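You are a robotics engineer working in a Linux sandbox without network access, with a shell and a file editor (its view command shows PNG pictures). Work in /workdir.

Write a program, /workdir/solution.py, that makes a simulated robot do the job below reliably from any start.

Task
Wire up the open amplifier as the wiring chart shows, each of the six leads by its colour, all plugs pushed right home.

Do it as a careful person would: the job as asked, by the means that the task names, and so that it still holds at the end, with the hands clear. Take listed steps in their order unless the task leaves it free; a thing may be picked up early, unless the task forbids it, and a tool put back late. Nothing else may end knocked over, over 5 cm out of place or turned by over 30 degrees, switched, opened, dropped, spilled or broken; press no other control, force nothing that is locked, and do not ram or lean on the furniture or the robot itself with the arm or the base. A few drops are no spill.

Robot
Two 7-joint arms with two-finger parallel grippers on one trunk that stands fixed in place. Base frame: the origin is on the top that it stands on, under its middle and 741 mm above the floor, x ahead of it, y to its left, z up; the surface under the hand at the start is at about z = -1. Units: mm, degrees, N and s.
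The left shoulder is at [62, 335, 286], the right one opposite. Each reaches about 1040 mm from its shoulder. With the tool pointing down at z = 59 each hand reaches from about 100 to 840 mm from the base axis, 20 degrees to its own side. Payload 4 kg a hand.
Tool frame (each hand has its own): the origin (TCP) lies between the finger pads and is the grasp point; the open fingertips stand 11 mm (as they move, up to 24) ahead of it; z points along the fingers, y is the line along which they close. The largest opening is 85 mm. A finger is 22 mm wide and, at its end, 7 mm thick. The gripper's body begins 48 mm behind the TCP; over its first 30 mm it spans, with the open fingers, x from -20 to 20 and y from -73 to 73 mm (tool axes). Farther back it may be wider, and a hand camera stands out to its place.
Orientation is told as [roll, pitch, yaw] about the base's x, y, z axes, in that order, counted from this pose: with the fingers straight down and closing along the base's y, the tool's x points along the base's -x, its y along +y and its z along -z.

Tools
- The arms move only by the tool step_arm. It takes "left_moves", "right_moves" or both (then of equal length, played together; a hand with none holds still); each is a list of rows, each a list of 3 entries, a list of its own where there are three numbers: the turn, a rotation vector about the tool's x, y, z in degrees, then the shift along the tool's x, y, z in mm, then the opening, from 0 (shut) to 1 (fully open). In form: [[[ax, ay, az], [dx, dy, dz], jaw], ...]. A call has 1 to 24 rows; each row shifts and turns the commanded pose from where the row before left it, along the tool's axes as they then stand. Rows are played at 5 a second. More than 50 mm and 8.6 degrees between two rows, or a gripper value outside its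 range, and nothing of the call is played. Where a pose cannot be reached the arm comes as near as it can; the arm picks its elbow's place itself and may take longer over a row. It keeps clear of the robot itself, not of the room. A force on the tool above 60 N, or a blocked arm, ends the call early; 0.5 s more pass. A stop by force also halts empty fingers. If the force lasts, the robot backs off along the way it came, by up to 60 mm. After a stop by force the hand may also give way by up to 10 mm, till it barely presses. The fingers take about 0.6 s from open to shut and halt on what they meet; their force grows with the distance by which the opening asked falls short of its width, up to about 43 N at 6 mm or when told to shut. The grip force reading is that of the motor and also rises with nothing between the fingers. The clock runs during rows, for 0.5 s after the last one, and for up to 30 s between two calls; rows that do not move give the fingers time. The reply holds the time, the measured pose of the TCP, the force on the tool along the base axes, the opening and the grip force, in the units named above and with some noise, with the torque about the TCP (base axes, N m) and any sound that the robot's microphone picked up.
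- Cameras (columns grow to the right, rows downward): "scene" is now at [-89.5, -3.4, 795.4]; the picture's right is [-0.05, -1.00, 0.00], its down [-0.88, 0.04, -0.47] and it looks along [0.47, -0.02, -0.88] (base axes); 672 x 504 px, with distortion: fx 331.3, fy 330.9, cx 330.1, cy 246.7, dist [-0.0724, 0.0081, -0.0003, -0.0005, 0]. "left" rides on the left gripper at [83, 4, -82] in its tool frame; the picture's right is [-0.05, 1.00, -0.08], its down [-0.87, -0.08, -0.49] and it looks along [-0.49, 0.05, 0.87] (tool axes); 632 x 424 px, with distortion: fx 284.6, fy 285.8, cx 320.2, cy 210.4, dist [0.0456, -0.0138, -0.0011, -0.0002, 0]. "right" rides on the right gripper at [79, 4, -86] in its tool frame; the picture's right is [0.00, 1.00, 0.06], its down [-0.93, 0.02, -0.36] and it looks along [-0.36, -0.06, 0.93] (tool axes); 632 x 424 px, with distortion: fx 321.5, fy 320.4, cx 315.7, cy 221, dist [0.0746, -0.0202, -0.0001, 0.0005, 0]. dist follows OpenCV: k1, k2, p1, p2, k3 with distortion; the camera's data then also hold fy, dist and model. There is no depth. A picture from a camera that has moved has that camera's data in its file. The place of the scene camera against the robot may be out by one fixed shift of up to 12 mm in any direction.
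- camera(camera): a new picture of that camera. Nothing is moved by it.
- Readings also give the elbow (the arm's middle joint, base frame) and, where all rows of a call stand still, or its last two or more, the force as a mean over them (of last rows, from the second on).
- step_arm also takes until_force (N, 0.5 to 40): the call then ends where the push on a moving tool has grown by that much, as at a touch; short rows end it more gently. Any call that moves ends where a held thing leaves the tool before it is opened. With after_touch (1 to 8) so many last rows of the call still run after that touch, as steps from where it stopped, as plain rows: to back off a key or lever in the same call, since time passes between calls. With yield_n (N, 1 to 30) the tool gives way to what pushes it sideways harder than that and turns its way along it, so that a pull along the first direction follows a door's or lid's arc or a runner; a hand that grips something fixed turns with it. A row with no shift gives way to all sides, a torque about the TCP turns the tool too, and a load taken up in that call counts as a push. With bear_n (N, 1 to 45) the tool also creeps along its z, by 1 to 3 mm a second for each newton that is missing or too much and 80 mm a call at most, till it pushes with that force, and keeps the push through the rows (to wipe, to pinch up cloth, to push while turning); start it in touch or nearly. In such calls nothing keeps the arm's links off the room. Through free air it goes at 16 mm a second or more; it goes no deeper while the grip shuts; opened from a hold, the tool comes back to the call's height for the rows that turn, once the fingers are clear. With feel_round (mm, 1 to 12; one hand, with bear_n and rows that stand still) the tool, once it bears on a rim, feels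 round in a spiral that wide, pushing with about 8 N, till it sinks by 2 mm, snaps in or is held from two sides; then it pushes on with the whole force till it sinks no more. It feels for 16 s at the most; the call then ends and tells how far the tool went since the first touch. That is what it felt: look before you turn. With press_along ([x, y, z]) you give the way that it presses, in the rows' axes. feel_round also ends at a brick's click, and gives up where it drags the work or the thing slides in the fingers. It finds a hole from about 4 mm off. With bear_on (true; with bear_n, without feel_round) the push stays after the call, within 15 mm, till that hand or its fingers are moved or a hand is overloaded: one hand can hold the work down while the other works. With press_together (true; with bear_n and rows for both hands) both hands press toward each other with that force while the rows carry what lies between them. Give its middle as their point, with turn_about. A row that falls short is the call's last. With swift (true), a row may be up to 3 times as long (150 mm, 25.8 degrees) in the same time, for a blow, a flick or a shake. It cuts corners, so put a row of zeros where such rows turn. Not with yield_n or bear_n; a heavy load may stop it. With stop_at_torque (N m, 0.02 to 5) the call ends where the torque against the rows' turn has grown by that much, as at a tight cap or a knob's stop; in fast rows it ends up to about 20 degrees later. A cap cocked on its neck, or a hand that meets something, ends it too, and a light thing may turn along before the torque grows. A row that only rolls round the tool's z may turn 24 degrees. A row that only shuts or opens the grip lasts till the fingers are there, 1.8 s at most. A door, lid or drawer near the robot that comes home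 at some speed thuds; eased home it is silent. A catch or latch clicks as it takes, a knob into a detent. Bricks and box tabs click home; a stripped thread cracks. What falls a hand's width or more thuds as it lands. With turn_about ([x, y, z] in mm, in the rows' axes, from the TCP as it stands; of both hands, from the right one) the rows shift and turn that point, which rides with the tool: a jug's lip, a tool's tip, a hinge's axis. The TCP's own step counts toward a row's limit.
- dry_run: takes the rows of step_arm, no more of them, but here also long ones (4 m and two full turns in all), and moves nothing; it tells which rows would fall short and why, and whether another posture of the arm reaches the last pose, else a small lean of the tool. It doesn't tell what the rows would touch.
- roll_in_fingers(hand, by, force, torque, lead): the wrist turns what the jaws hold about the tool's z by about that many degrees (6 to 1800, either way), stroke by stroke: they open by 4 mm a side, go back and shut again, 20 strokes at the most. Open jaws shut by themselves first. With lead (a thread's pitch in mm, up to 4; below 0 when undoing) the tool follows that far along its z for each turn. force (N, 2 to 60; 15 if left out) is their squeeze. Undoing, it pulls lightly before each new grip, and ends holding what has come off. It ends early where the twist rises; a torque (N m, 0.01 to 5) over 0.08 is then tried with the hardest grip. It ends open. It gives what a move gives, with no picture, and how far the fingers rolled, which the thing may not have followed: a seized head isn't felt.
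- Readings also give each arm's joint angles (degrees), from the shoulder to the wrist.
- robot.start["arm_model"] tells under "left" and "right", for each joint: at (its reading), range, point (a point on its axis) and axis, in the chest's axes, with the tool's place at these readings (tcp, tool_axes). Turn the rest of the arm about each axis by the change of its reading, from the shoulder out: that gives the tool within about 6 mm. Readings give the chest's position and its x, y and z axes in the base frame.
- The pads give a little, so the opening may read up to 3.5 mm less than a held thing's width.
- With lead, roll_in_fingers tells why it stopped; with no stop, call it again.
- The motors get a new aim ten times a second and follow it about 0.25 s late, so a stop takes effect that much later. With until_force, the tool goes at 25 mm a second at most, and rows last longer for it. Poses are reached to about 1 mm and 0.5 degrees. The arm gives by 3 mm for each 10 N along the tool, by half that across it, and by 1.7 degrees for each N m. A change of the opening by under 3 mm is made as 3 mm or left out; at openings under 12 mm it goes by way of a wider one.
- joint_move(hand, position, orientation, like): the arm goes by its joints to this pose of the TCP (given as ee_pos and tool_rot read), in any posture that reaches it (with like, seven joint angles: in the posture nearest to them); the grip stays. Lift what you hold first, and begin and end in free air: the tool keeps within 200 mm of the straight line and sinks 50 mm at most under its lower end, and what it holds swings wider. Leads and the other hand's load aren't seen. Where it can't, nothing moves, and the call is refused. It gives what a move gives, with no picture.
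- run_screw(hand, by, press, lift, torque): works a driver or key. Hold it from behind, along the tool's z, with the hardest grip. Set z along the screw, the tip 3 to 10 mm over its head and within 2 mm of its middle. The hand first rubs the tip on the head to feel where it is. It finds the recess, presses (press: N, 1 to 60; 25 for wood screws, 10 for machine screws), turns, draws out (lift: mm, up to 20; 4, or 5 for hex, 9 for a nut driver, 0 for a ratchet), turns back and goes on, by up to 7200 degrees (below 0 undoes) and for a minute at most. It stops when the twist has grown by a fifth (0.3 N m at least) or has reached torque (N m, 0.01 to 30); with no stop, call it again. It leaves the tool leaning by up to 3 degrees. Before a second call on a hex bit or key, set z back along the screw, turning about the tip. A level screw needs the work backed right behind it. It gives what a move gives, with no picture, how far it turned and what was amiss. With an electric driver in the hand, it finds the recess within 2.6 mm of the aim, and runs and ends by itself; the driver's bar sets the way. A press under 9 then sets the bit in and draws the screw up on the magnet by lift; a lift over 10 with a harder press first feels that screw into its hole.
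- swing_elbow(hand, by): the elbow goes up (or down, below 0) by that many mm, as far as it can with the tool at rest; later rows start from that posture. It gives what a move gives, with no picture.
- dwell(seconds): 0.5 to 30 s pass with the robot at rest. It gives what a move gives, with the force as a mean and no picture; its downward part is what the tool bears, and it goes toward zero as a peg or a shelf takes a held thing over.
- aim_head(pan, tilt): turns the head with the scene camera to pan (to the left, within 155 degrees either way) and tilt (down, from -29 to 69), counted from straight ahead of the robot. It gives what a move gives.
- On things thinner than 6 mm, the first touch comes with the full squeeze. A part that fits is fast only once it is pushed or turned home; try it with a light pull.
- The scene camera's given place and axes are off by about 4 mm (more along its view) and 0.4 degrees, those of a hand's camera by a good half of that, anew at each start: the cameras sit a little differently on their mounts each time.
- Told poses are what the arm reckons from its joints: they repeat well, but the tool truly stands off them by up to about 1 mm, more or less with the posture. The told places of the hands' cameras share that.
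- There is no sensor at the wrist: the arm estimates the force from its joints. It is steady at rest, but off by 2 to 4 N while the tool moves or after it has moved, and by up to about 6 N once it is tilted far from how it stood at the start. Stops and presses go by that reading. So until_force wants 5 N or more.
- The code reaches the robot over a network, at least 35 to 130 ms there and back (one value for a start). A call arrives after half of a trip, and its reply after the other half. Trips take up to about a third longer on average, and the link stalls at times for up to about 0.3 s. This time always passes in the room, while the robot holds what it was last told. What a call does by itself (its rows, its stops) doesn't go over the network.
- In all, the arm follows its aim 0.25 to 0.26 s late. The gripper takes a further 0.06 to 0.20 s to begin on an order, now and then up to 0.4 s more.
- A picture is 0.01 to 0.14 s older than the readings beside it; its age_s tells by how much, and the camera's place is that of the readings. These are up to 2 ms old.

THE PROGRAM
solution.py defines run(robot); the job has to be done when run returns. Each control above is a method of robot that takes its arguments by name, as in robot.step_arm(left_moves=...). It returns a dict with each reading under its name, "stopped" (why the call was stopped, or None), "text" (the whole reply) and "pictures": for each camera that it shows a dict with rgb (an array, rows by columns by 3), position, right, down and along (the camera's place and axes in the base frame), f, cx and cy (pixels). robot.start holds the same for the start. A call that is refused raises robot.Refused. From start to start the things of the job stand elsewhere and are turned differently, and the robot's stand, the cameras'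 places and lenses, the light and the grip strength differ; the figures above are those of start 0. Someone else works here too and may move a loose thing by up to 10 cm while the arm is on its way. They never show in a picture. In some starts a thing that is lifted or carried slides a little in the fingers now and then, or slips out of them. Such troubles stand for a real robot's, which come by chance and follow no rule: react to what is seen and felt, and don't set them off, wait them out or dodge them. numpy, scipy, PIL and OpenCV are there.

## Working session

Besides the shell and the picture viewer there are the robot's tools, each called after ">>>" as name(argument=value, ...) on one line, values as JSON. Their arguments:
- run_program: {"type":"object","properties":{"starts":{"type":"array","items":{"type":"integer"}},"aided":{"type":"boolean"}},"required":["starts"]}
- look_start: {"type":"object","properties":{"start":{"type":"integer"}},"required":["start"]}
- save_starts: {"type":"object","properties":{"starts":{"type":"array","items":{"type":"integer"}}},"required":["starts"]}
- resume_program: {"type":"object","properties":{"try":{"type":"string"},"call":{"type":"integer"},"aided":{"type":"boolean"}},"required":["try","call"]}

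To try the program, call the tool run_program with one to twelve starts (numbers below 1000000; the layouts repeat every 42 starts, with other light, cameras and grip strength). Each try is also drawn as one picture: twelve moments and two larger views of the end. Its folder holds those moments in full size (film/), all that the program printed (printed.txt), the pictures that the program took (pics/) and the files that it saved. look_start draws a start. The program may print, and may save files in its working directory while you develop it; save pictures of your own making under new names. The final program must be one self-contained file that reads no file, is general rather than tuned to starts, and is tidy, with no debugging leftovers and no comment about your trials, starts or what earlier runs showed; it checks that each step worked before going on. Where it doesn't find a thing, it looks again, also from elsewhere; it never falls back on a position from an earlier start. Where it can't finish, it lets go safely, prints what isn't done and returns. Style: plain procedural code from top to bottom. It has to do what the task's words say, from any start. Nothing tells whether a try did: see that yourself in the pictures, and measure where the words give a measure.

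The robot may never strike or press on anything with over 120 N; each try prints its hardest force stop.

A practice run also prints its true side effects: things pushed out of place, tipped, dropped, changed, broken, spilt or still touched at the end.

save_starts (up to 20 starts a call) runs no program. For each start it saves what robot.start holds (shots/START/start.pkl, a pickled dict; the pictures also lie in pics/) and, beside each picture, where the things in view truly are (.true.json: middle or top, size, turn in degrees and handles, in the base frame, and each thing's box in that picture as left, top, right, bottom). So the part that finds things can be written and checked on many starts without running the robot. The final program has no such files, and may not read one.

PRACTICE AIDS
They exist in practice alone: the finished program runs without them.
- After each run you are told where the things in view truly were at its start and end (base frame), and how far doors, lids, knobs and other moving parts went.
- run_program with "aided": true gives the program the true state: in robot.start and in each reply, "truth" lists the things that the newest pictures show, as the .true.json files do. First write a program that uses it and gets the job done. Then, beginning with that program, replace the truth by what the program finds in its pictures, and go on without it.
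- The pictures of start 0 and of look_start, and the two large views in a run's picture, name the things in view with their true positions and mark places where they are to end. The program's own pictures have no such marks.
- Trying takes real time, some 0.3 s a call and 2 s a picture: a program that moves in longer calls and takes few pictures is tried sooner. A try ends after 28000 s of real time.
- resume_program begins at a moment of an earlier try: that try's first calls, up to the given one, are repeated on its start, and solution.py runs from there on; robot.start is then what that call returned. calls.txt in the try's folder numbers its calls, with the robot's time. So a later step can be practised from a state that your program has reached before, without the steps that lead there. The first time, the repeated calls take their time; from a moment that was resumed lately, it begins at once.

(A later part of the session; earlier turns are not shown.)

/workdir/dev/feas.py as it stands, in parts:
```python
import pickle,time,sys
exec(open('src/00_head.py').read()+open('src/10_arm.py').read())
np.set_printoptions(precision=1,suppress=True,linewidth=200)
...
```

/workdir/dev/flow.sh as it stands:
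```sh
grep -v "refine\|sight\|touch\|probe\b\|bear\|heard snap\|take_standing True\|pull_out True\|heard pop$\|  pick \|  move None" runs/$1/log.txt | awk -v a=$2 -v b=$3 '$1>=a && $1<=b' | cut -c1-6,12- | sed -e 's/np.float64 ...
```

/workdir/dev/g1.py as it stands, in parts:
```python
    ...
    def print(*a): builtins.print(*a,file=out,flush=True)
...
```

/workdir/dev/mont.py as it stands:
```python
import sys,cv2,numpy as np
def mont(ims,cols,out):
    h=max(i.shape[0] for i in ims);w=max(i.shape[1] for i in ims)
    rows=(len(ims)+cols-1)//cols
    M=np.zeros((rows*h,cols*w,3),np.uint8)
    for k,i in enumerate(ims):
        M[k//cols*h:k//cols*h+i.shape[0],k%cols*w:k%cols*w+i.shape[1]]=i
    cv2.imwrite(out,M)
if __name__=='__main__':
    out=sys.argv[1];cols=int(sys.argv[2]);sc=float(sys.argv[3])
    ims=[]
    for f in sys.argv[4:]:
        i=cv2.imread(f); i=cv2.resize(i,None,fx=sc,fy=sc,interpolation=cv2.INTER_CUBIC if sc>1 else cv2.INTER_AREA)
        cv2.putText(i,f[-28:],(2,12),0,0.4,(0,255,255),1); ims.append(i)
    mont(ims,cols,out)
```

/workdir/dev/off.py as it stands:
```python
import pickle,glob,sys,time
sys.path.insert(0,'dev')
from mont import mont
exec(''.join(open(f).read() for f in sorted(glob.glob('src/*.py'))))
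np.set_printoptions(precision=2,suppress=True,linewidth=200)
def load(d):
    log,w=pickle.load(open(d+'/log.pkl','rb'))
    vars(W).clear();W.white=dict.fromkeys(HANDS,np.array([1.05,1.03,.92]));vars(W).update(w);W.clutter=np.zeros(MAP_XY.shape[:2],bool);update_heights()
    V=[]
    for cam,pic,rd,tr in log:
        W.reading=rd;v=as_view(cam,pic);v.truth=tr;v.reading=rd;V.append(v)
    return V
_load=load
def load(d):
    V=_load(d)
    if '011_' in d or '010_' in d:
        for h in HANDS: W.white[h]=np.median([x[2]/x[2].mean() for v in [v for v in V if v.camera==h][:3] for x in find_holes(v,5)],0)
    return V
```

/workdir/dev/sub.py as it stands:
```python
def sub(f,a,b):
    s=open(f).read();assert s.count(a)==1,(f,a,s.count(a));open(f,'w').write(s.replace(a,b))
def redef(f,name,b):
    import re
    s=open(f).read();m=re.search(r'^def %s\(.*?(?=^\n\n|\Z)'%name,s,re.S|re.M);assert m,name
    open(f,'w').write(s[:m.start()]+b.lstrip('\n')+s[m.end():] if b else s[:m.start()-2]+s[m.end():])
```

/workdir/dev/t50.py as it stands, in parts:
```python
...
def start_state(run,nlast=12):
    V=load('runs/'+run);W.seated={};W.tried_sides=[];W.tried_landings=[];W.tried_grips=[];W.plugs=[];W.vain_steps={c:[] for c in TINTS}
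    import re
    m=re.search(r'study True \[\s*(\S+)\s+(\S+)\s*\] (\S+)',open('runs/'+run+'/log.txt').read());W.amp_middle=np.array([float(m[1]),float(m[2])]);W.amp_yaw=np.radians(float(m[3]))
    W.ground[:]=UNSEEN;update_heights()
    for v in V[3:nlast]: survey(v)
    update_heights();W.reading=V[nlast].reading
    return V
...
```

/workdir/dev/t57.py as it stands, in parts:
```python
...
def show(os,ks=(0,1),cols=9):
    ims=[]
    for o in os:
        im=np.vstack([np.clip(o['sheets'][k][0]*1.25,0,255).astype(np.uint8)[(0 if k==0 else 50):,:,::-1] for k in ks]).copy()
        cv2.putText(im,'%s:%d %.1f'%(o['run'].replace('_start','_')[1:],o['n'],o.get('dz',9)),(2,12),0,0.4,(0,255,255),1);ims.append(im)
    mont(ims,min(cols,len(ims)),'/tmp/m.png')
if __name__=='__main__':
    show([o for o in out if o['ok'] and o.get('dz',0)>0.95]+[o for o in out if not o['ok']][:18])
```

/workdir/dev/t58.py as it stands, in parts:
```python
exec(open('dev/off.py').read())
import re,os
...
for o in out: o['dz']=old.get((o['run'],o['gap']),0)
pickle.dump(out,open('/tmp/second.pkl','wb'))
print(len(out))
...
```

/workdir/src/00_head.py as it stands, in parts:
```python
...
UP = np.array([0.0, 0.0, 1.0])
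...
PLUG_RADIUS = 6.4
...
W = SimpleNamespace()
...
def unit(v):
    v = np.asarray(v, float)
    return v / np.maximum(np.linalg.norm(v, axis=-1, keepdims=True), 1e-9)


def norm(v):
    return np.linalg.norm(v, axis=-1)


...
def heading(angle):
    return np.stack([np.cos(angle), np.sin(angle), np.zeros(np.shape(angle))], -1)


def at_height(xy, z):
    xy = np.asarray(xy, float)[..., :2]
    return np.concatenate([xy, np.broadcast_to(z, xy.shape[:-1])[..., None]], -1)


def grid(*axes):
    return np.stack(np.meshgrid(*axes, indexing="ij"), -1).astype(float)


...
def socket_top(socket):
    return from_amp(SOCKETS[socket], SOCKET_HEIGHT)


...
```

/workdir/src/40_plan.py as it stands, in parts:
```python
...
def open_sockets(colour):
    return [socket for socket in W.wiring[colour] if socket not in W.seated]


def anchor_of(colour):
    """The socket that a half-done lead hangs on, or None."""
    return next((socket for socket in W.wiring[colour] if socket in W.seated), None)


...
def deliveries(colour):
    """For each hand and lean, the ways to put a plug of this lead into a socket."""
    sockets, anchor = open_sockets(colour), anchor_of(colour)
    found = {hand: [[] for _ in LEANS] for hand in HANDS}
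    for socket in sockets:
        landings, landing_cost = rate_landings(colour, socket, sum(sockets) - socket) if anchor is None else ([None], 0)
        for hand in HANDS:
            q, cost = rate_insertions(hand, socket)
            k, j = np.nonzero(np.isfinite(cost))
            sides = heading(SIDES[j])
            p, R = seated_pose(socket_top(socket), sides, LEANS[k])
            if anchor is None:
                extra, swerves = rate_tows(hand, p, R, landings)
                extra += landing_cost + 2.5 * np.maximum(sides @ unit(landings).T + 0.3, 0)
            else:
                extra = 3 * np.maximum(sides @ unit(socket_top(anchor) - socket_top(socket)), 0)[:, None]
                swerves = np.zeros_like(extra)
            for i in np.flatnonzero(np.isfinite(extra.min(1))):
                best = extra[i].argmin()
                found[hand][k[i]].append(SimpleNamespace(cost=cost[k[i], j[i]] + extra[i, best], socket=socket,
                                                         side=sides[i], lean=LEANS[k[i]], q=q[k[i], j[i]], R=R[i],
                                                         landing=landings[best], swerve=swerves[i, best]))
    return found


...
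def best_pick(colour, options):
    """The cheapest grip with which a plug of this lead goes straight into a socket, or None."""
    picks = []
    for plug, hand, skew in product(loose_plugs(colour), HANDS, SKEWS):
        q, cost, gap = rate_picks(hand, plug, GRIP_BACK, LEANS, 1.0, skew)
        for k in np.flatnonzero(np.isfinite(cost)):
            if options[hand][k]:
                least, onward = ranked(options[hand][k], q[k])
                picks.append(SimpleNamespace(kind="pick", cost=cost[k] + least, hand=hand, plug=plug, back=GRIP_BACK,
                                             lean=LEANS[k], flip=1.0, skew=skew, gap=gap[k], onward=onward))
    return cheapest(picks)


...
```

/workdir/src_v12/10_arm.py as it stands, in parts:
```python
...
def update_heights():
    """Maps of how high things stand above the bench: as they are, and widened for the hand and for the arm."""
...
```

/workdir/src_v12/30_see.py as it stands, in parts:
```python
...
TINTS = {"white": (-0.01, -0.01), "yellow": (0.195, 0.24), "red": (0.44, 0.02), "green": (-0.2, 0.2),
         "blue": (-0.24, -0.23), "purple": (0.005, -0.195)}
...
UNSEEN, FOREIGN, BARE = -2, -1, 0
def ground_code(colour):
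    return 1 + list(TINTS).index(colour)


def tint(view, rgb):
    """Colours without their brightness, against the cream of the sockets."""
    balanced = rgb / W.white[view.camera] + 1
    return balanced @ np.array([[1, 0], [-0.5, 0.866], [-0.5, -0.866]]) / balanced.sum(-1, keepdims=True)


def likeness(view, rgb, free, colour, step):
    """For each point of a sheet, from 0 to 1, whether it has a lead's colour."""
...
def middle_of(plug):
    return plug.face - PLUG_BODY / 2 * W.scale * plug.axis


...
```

```bash
cd /workdir && cat > dev/t59.py <<'EOF'
exec(open('dev/off.py').read())
out=pickle.load(open('/tmp/second.pkl','rb'))
out=[o for o in out if o['run']>'024']
for o in out: o['bad']=(not o['ok'] and len(o['bears'])>0) or o['dz']>1.4;o['fail']=not o['ok'] or o['dz']>1.4
def show(os,cols=14,k=0.64,lab=lambda o:'%d %d'%(o['T'],o['rel'])):
    ims=[]
    for o in os:
        im=cv2.resize(np.clip(o['sheets'][0][0]*1.25,0,255).astype(np.uint8)[:160,:,::-1],None,fx=k,fy=k,interpolation=cv2.INTER_AREA).copy()
        cv2.putText(im,lab(o),(2,10),0,0.36,(0,0,255) if o['fail'] else (0,255,255),1);ims.append(im)
    mont(ims,min(cols,len(ims)),'/tmp/m.png')
if __name__=='__main__':
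    E=[0,60,120,170,210,250,300,360,450,720]
    print('T bins',E)
    for r0,r1 in((0,35),(35,70),(70,100),(100,181)):
        print(r0,r1,['%d/%d/%d'%(sum(o['bad'] for o in s),sum(o['fail'] for o in s),len(s)) for a,b in zip(E,E[1:]) for s in [[o for o in out if a<=abs(o['T'])<b and r0<=abs(o['rel'])<r1]]])
    s=sorted([o for o in out if o['c'] not in('blue','purple') and o['run']>'030'],key=lambda o:-abs(o['T']))
    print(len(s));show(s[:168])
EOF
python dev/t59.py
```

```text
T bins [0, 60, 120, 170, 210, 250, 300, 360, 450, 720]
0 35 ['1/2/20', '1/1/15', '1/1/13', '0/2/18', '1/1/1', '0/0/0', '0/0/0', '0/0/1', '2/3/22']
35 70 ['0/0/3', '3/3/39', '0/0/14', '0/1/21', '0/0/27', '0/0/6', '0/0/0', '0/0/16', '2/2/26']
70 100 ['0/0/1', '1/1/14', '1/2/40', '2/2/27', '3/5/36', '3/3/43', '0/0/1', '7/7/81', '3/3/13']
100 181 ['0/0/0', '0/0/0', '0/0/13', '3/3/14', '1/2/7', '0/0/2', '0/0/1', '1/1/13', '0/0/0']
220
```

View /tmp/m.png

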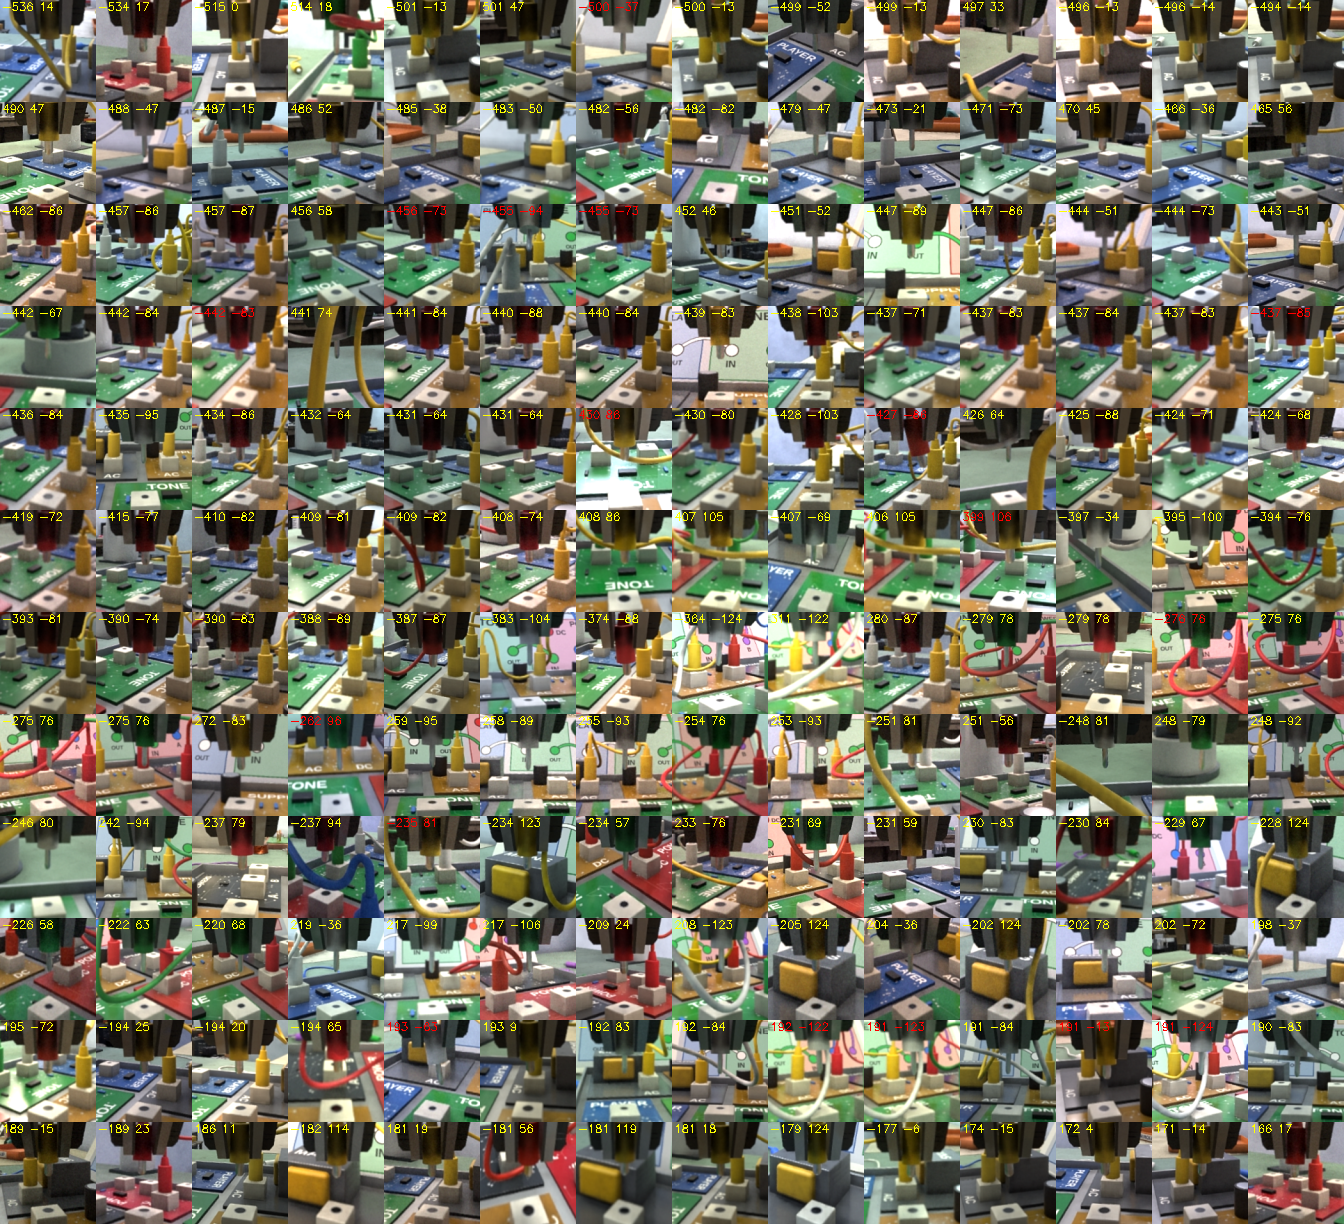

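```bash
cd /workdir && cat > dev/t60.py <<'EOF'
__name__='x'
exec(open('dev/t59.py').read())
def show2(os,cols=9,lab=lambda o:'%s %.1f'%(o['run'].replace('_start','_')[1:],o['dz'])):
    ims=[]
    for o in os:
        im=np.vstack([o['sheets'][0][0][30:150],o['sheets'][1][0][70:160]]);im=np.clip(im*1.2,0,255).astype(np.uint8)[...,::-1].copy()
        cv2.putText(im,lab(o),(2,10),0,0.4,(0,0,255) if o['fail'] else (0,255,255),1);ims.append(im)
    mont(ims,min(cols,len(ims)),'/tmp/m.png')
def ridge(o,k=1):
    """for each lateral place: strength and height of the best band of the lead's colour"""
    rgb,free,cam=o['sheets'][k];W.white=o['white'];v=SimpleNamespace(camera=cam);rgb=cv2.GaussianBlur(rgb.astype(np.float32),(0,0),1)
    if o['c']=='white':
        own=np.log((rgb/W.white[cam]).min(-1)+10)*(1)
        like=norm(tint(v,rgb)-TINTS['white'])<0.055
    else:
        own=likeness(v,rgb,free,o['c'],1.0);like=own>0.5
    return own,like
if sys.argv[1:]==['a']:
    s=[o for o in out if len(o['sheets'])>1 and o['c'] not in('blue','purple') and (300<abs(o['T'])<412 and (o['c']!='red' or abs(o['T'])>390) or o['c']=='white' and abs(o['rel'])>80 and abs(o['T'])<240 or o['dz']>1.4)]
    print(len(s));show2(sorted(s,key=lambda o:o['c'])[-45:])
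EOF
python dev/t60.py a
```

```text
64
```

View /tmp/m.png

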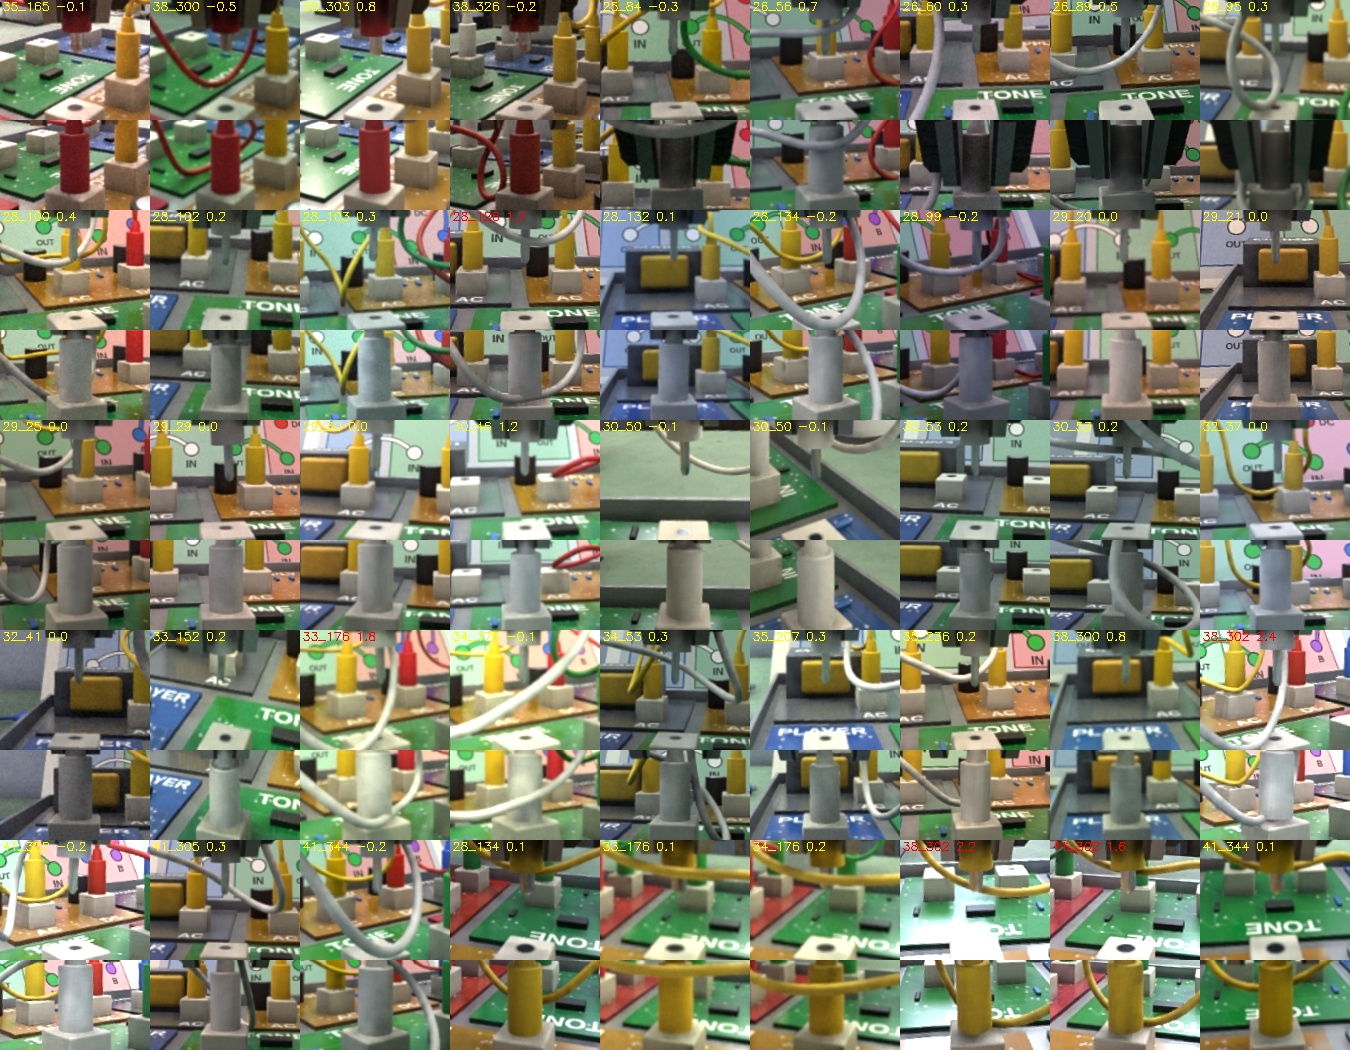

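```bash
cd /workdir && cat > dev/t61.py <<'EOF'
exec(open('dev/t60.py').read())
def score(o,c):
    rgb,free,cam=o['sheets'][1];W.white=o['white'];v=SimpleNamespace(camera=cam)
    way,h0,slope,bend=grid((1,-1),np.arange(0,5.1,1),np.arange(-0.3,0.95,0.15),(0,0.025,0.05,0.08)).reshape(-1,4).T
    ang=slope[:,None]+bend[:,None]*np.arange(16)
    x=way[:,None]*(PLUG_RADIUS*o['scale']+np.cumsum(np.cos(ang),1));z=h0[:,None]+np.cumsum(np.sin(ang),1)
    owns=[]
    for off in(0,-2.9,2.9):
        X=x-off*way[:,None]*np.sin(ang);Z=z+off*np.cos(ang)
        col=cv2.remap(rgb.astype(np.float32),((X+30)/.4).astype(np.float32),((55-Z)/.4).astype(np.float32),cv2.INTER_LINEAR)
        if c=='white':
            own=np.log((col/W.white[cam]).min(-1)+10)
            if not off: own-=10*np.maximum(norm(tint(v,col)-TINTS['white'])-0.04,0)
        else: own=likeness(v,col,True,c,1.0)
        owns.append(own)
    r=(owns[0]-np.maximum(owns[1],owns[2]))[:,1:]
    s=np.quantile(r,0.3,axis=1);i=s.argmax()
    return s[i],h0[i],slope[i]
os=[o for o in out if len(o['sheets'])>1 and o['run']>'027']
for o in os: o['s'],o['h0'],o['sl']=score(o,o['c'])
w=sorted([o for o in os if o['c']=='white'],key=lambda o:-o['s']);c=sorted([o for o in os if o['c']!='white'],key=lambda o:-o['s'])
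print(len(w),len(c))
print([(round(float(o['s']),2),round(float(o['dz']),1)) for o in w[:20]]);print([(round(float(o['s']),2),round(float(o['dz']),1)) for o in c[:20]])
print([(o['run'],o['c'],round(float(o['s']),2)) for o in os if o['dz']>1.4])
show2(w[:9]+c[:9],lab=lambda o:'%s %.1f %.2f h%d'%(o['run'].replace('_start','_')[1:],o['dz'],o['s'],o['h0']))
EOF
python dev/t61.py
```

```text
73 361
[(1.04, 1.2), (0.81, 0.2), (0.64, 1.7), (0.61, 0.2), (0.57, 1.8), (0.56, -0.2), (0.54, -0.1), (0.44, 0.0), (0.38, -0.3), (0.37, 0.0), (0.35, 0.0), (0.35, 0.2), (0.34, -0.2), (0.32, -0.2), (0.32, 0.2), (0.31, 0.2), (0.3, 0.1), (0.28, 2.4), (0.28, 0.2), (0.27, 0.2)]
[(1.0, -0.1), (1.0, -0.2), (1.0, 0.0), (1.0, 0.0), (1.0, 0.0), (1.0, 0.0), (1.0, -0.4), (1.0, 2.2), (1.0, 0.0), (1.0, -0.2), (1.0, 1.6), (0.92, -0.2), (0.87, 0.0), (0.87, 0.7), (0.67, 0.0), (0.61, -0.2), (0.61, -2.0), (0.56, 0.0), (0.45, 0.0), (0.44, 0.1)]
[('028_start126', 'white', 0.64), ('033_start165', 'green', 0.0), ('033_start176', 'white', 0.57), ('034_start165', 'green', 0.0), ('038_start302', 'yellow', 1.0), ('038_start302', 'white', 0.28), ('041_start302', 'yellow', 1.0)]
```

View /tmp/m.png

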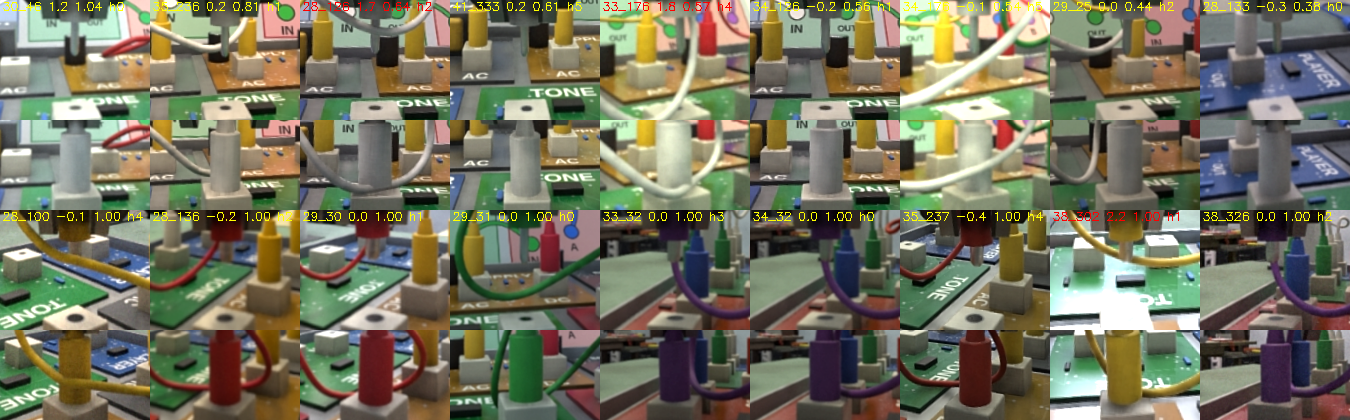

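```bash
cd /workdir && cat > /tmp/e.py <<'EOF'
exec(open('dev/sub.py').read())
sub('src/00_head.py','''def at_height(xy, z):''','''def yaw_between(a, b):
    return np.arctan2(np.cross(a, b)[2], a[:2] @ b[:2])


def at_height(xy, z):''')
sub('src/40_plan.py','''                extra = 3 * np.maximum(sides @ unit(socket_top(anchor) - socket_top(socket)), 0)[:, None]
''','''                extra = 8 * np.maximum(sides @ unit(socket_top(anchor) - socket_top(socket)) + 0.05, 0)[:, None]
''')
redef('src/40_plan.py','ranked','''def coiling(plug, option):
    """The cost of the twist that a half-done lead gets as its loose plug goes to a socket.
    Near a whole turn, the cord coils round under the plug."""
    anchor = socket_top(anchor_of(plug.colour))
    twist = (2 * yaw_between(middle_of(plug) - anchor, socket_top(option.socket) - anchor)
             - yaw_between(middle_of(plug) - anchor, plug.axis) / 2 - yaw_between(plug.axis, option.side))
    return 4 * max(1.5 - abs(abs(twist) - 2 * np.pi), 0)


def ranked(options, q, plug=None):
    """The cost of the best delivery from a posture, and those that come close to it, the cheapest first.
    A plug whose lead is already plugged in should be turned little."""
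    costs = [option.cost + np.abs(option.q - q).max() / 160 if option.landing is not None
             else option.cost + np.abs(option.q - q).max() / 80 + coiling(plug, option) for option in options]
    return min(costs), [options[i] for i in np.argsort(costs) if costs[i] < min(costs) + 4]
''')
sub('src/40_plan.py','ranked(options[hand][k], q[k])','ranked(options[hand][k], q[k], plug)')
EOF
python /tmp/e.py; cat > dev/t62.py <<'EOF'
__name__='x'
exec(open('dev/t50.py').read())
import re
for run in sys.argv[1:]:
    start_state(run);W.turned_over=[];plug=None
    for l in open('runs/'+run+'/log.txt'):
        if m:=re.search(r"  pick \('(\w+)', '\[ *(\S+) +(\S+) +(\S+)\] h(\S+) t(\S+).*cost (\S+)",l): pk=m
        elif m:=re.search(r'find (\w+) (\w+)',l):
            c=m[1]
            if m[2]=='pull': W.seated={s:x for s,x in W.seated.items() if x!=c}
        elif m:=re.search(r'PUSH (\d+) True',l): W.seated[int(m[1])]=c;W.ground[W.ground==ground_code(c)]=BARE;W.plugs=[p for p in W.plugs if p.colour!=c]
        elif (m:=re.search(r'route sock (\d+) side (\S+) way False',l)) and len(open_sockets(c))==1:
            t=np.radians(float(pk[6]));ax=np.cos(t)*heading(np.radians(float(pk[5])))-np.sin(t)*UP
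            plug=SimpleNamespace(colour=c,axis=ax,face=np.array([float(pk[k]) for k in(2,3,4)])+12.5*W.scale*ax,score=1.8,view=None)
            W.plugs=[p for p in W.plugs if p.colour!=c]+[plug];update_heights();r=best_pick(c,deliveries(c))
            ga=socket_top(int(m[1]))-socket_top(anchor_of(c));old=SimpleNamespace(socket=int(m[1]),side=heading(np.radians(float(m[2]))))
            f=lambda o:'rel %d coil %.1f'%(np.degrees(yaw_between(ga,o.side)),coiling(plug,o))
            print(run,c,m[1],'old',pk[1],f(old),pk[7],'| new',r and (r.hand,f(r.onward[0]),int(r.lean),r.skew,round(float(r.cost),1)))
EOF
python dev/t62.py 041_start302 038_start302 041_start344 028_start126 041_start305 041_start333
```

```text
041_start302 red 9 old left rel 25 coil 0.0 4.7 | new ('left', 'rel 25 coil 0.0', 50, 0.0, 4.7)
041_start302 green 3 old left rel 29 coil 0.0 20.3 | new ('left', 'rel 28 coil 0.0', 55, 0.44, 20.3)
041_start302 yellow 8 old left rel 106 coil 3.3 6.9 | new ('left', 'rel 66 coil 0.5', 45, 0.0, 7.8)
041_start302 blue 5 old right rel 114 coil 0.0 4.6 | new ('right', 'rel 83 coil 0.0', 45, 0.0, 3.1)
041_start302 purple 11 old left rel -85 coil 0.0 11.8 | new ('left', 'rel -75 coil 0.0', 40, -0.44, 12.0)
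041_start302 white 1 old left rel -123 coil 5.6 9.2 | new ('left', 'rel 66 coil 0.0', 35, 0.0, 13.5)
038_start302 red 9 old left rel 25 coil 0.0 5.8 | new ('left', 'rel 25 coil 0.0', 50, 0.0, 6.1)
038_start302 yellow 8 old left rel 86 coil 1.1 6.5 | new ('left', 'rel 66 coil 0.0', 45, 0.0, 7.0)
038_start302 blue 10 old left rel -75 coil 0.0 2.5 | new ('left', 'rel -76 coil 0.0', 50, 0.0, 2.5)
038_start302 purple 11 old right rel -64 coil 0.0 6.4 | new ('right', 'rel -65 coil 0.0', 35, 0.0, 6.6)
038_start302 white 1 old left rel -123 coil 0.0 9.9 | new ('left', 'rel -113 coil 0.0', 35, 0.0, 12.5)
038_start302 green 3 old left rel 29 coil 0.0 22.3 | new ('left', 'rel 28 coil 0.0', 55, 0.44, 21.3)
038_start302 red 9 old left rel -54 coil 0.0 17.8 | new ('left', 'rel -54 coil 0.0', 45, 0.0, 15.8)
041_start344 red 9 old left rel 56 coil 0.0 6.6 | new ('left', 'rel 56 coil 0.0', 65, 0.0, 6.7)
041_start344 green 3 old right rel 18 coil 0.0 12.1 | new ('right', 'rel -1 coil 0.0', 55, 0.0, 12.1)
041_start344 yellow 8 old left rel 86 coil 2.7 7.4 | new ('left', 'rel 66 coil 1.3', 45, 0.0, 9.4)
041_start344 blue 10 old right rel -75 coil 0.0 2.8 | new ('right', 'rel -76 coil 0.0', 45, 0.0, 2.8)
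041_start344 purple 11 old left rel -74 coil 0.0 3.3 | new ('left', 'rel -75 coil 0.0', 35, 0.0, 3.3)
041_start344 white 1 old left rel -123 coil 0.0 10.8 | new ('left', 'rel 86 coil 0.0', 45, 0.0, 13.4)
028_start126 yellow 8 old right rel 4 coil 0.0 1.5 | new ('right', 'rel 4 coil 0.0', 45, 0.0, 3.4)
028_start126 red 9 old right rel -74 coil 4.0 3.4 | new ('right', 'rel -55 coil 2.7', 45, 0.0, 6.8)
028_start126 green 2 old right rel 56 coil 0.0 2.4 | new ('right', 'rel 56 coil 0.0', 55, 0.0, 2.4)
028_start126 blue 10 old left rel -88 coil 0.0 2.5 | new ('left', 'rel -78 coil 0.0', 55, 0.0, 2.6)
028_start126 purple 6 old left rel 22 coil 0.0 8.2 | new ('left', 'rel 22 coil 0.0', 35, 0.0, 8.4)
028_start126 white 1 old right rel -95 coil 3.3 9.0 | new ('right', 'rel -85 coil 2.6', 35, 0.0, 12.9)
041_start305 yellow 8 old right rel -12 coil 0.0 1.4 | new ('right', 'rel -13 coil 0.0', 50, 0.0, 3.4)
041_start305 yellow 8 old right rel 46 coil 0.0 4.1 | new None
041_start305 red 9 old right rel -64 coil 1.0 4.2 | new ('right', 'rel -64 coil 1.0', 40, 0.0, 5.2)
041_start305 green 2 old right rel 38 coil 0.0 3.1 | new ('right', 'rel 38 coil 0.0', 45, 0.0, 3.1)
041_start305 white 1 old right rel -83 coil 0.0 7.7 | new ('right', 'rel -83 coil 0.0', 35, 0.0, 7.5)
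041_start305 blue 10 old right rel -87 coil 0.0 6.5 | new ('right', 'rel -87 coil 0.0', 35, 0.0, 6.4)
041_start305 purple 6 old left rel 75 coil 0.0 2.5 | new ('left', 'rel 74 coil 0.0', 45, 0.0, 2.6)
041_start333 yellow 8 old right rel -14 coil 0.0 2.9 | new ('right', 'rel -14 coil 0.0', 45, 0.0, 5.6)
041_start333 red 9 old left rel -84 coil 0.4 6.0 | new ('left', 'rel -85 coil 0.5', 50, 0.0, 6.5)
041_start333 green 2 old right rel 67 coil 0.0 3.0 | new ('right', 'rel 67 coil 0.0', 50, 0.0, 3.3)
041_start333 white 1 old right rel -94 coil 0.6 5.4 | new ('right', 'rel -84 coil 0.0', 50, 0.0, 6.0)
041_start333 blue 10 old right rel -67 coil 0.0 3.2 | new ('right', 'rel -68 coil 0.0', 35, 0.0, 3.1)
041_start333 purple 11 old right rel -86 coil 0.0 3.7 | new ('right', 'rel -86 coil 0.0', 35, 0.0, 3.7)
```

```bash
cd /workdir && sh dev/flow.sh 041_start333 800 885 170; echo; sh dev/flow.sh 041_start369 1340 1560 170; echo; sh dev/flow.sh 041_start369 230 480 170
```

```text
 822 LOOP? 2 red True (173,([ 1.2,-0.5,6.8])) #64-67
 822 TURNOVER red [[344,51,60]] ('left',([308.3,66.3,41.5]),([ 59.5,-105.3,34.8]),(6.004451770157812))
 833 closed 0 1.6 [0.1 0.4 0.9]
 844 felt [[0.4,4,-1]]
 846 AMP MOVED [ 1 -5 0] step_arm ['drag_lead','let_go','withdraw','feel_along','follow'] call 399
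 848 SNAG ['let_go','withdraw'] 0 1 [ 0.7 4.7 -1.9] [365.5 -30 139.9] stopped in row 1 (left hand): the force on the tool changed by as much as was asked; the commanded p
 853 dragged [([392,36,47],3),([342,12,47],4)] call 404
 855 INSPECT #68 set() [-0.4 -4.2]
 882 find green pick #71 ['[ 284 -187 1] h115 t0 s1.80','[ 317 -131 1] h123 t0 s1.80'] [([283,-184,2],90),([316,-129,2],90)]

 1344 move ('left','[294 45 1] h58 t12 s1.59','back 1 lean 25 flip 1 cost 25',([429.9,9.9,18.9]))
 1344 find green move #109 ['[294 45 1] h58 t12 s1.59','[280 35 -2] h75 t0 s1.44'] [([295,49,-1],85),([276,40,-1],90)]
 1363 take_up [-3.3 -0 20.8] skew 0 tip 1.87 ([295,48,-1],84) call 690
 1403 find green pick #112 ['[431 2 -2] h57 t0 s1.80','[294 45 1] h58 t12 s1.59'] [([432,5,-2],90),([296,23,-1],90)]
 1416 take_up FAILED skew 0 tip 63.77 ([296,23,-1],90) call 705
 1431 LOOP? 3 red True (14,([-2 ,0.3,26.1])) #115-118
 1431 TURNOVER red [[282,228,110]] ('right',([234.9,218.5,56.5]),([ 58.8,-46.1,18.1]),(2.923214873145772))
 1447 closed 0 2.1 [-0.2 -0.2 0.2]
 1456 felt [[-1.1,2.4,-6]]
 1459 SNAG ['let_go','withdraw'] 0 1 [-1.2 3.5 -6.6] [289.3 173.1 139 ] stopped in row 1 (right hand): the force on the tool changed by as much as was asked; the commande
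 1463 felt [[-1,-0.3,-6.7]]
 1466 SNAG ['let_go','withdraw'] 0 1 [-2.1 -0.7 -8.7] [292 175.6 132.4] stopped in row 1 (right hand): the force on the tool changed by as much as was asked; the commande
 1470 felt [[-1,1.3,-6.4]]
 1472 SNAG ['let_go','withdraw'] 0 1 [ 0.2 2.2 -7.7] [293.1 161.4 134.5] stopped in row 1 (right hand): the force on the tool changed by as much as was asked; the command
 1476 felt [[-1.8,0.4,-5.2]]
 1479 SNAG ['let_go','withdraw'] 0 1 [-2.9 0.3 -7.5] [292.8 169.8 133.7] stopped in row 1 (right hand): the force on the tool changed by as much as was asked; the command
 1483 felt [[-1.1,-0.1,-4.4]]
 1486 SNAG ['let_go','withdraw'] 0 1 [-1.6 -0.5 -6.8] [293.2 173.7 132.5] stopped in row 1 (right hand): the force on the tool changed by as much as was asked; the comman
 1490 felt [[-0.9,0.7,-4.8]]
 1494 SNAG ['let_go','withdraw'] 0 1 [-0.1 0.8 -6.6] [292.6 163.5 134.7] stopped in row 1 (right hand): the force on the tool changed by as much as was asked; the command
 1502 dragged [([335,233,47],3),([281,216,47],3)] call 766
 1520 find green pick #122 ['[298 21 -2] h120 t0 s1.80','[431 3 -2] h57 t0 s1.69'] [([432,5,-2],90),([296,23,-1],90)]
 1540 take_up [ 2.9 0 35.2] skew 0 tip 1.66 ([296,23,-2],90) call 783
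 1540 route sock 2 side -50 way (-144,235,0) [ 55 52 0 83 -50 46 -69] 14.8 rank 0/14

 231 move ('left','[315 492 -2] h153 t0 s1.80','back 39 lean 20 flip -1 cost 16.5',([309.1,472.9,18.8]))
 231 PULL ('right',7,(45),(31.80860460682584))
 231 find yellow move #20 ['[315 492 -2] h153 t0 s1.80'] [([314,492,-1],87)]
 248 closed 0 6.5 [ 0.3 -0.1 0.6]
 248 take_up [-33.3 -0 34.5] skew 0 tip 1.45 ([313,492,-1],87) call 103
 278 find yellow pick #23 ['[279 470 -2] h175 t0 s1.80'] [([278,470,-1],87),([342,341,46],1)]
 299 closed 21.58 21.6 [ 0.1 -0.1 4.7]
 305 take_up FAILED skew 0 tip 93.8 ([278,470,-1],87) call 126
 325 move ('left','[280 471 -1] h175 t3 s1.79','back 1 lean 20 flip -1 cost 16.1',([285.4,471.7,18.8]))
 325 PULL ('right',7,(45),(28.508212279014156))
 325 find yellow pick #28 ['[280 471 -1] h175 t3 s1.79'] [([278,470,-1],87),([342,341,46],1)]
 339 closed 21.58 21.3 [-0.7 -0.9 3.3]
 346 take_up FAILED skew 0 tip 91.14 ([278,470,-1],87) call 148
 362 move ('left','[280 471 -1] h175 t3 s1.79','back 1 lean 20 flip -1 cost 17',([260.4,471.4,18.8]))
 362 PULL ('right',7,(45),(27.089293360095237))
 362 find yellow pick #33 ['[280 471 -1] h175 t3 s1.79'] [([278,470,-1],87),([342,341,46],1)]
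 375 closed 21.58 21.6 [-0 -0.6 3.1]
 381 take_up FAILED skew 0 tip 100.69 ([278,470,-1],87) call 169
 398 move ('left','[280 470 -1] h175 t3 s1.79','back 1 lean 20 flip -1 cost 16.6',([260.6,471.4,18.8]))
 398 PULL ('right',7,(45),(25.589293360095237))
 398 find yellow move #38 ['[280 470 -1] h175 t3 s1.79'] [([278,470,-1],87),([342,341,46],1)]
 416 take_up [ 1.5 -0 21.2] skew 0 tip 1.46 ([278,470,-1],86) call 189
 444 PULL ('right',7,(45),(23.7306683756638))
 444 find yellow pick #41 ['[267 471 -2] h174 t0 s1.78'] [([267,470,-1],87)]
 470 take_up [ 7.6 -0 32.7] skew 0 tip 1.25 ([267,471,-1],88) call 209
 470 route sock 8 side -109 way False [ 56 47 -0 126 49 54 7] 0.5 rank 0/9
```

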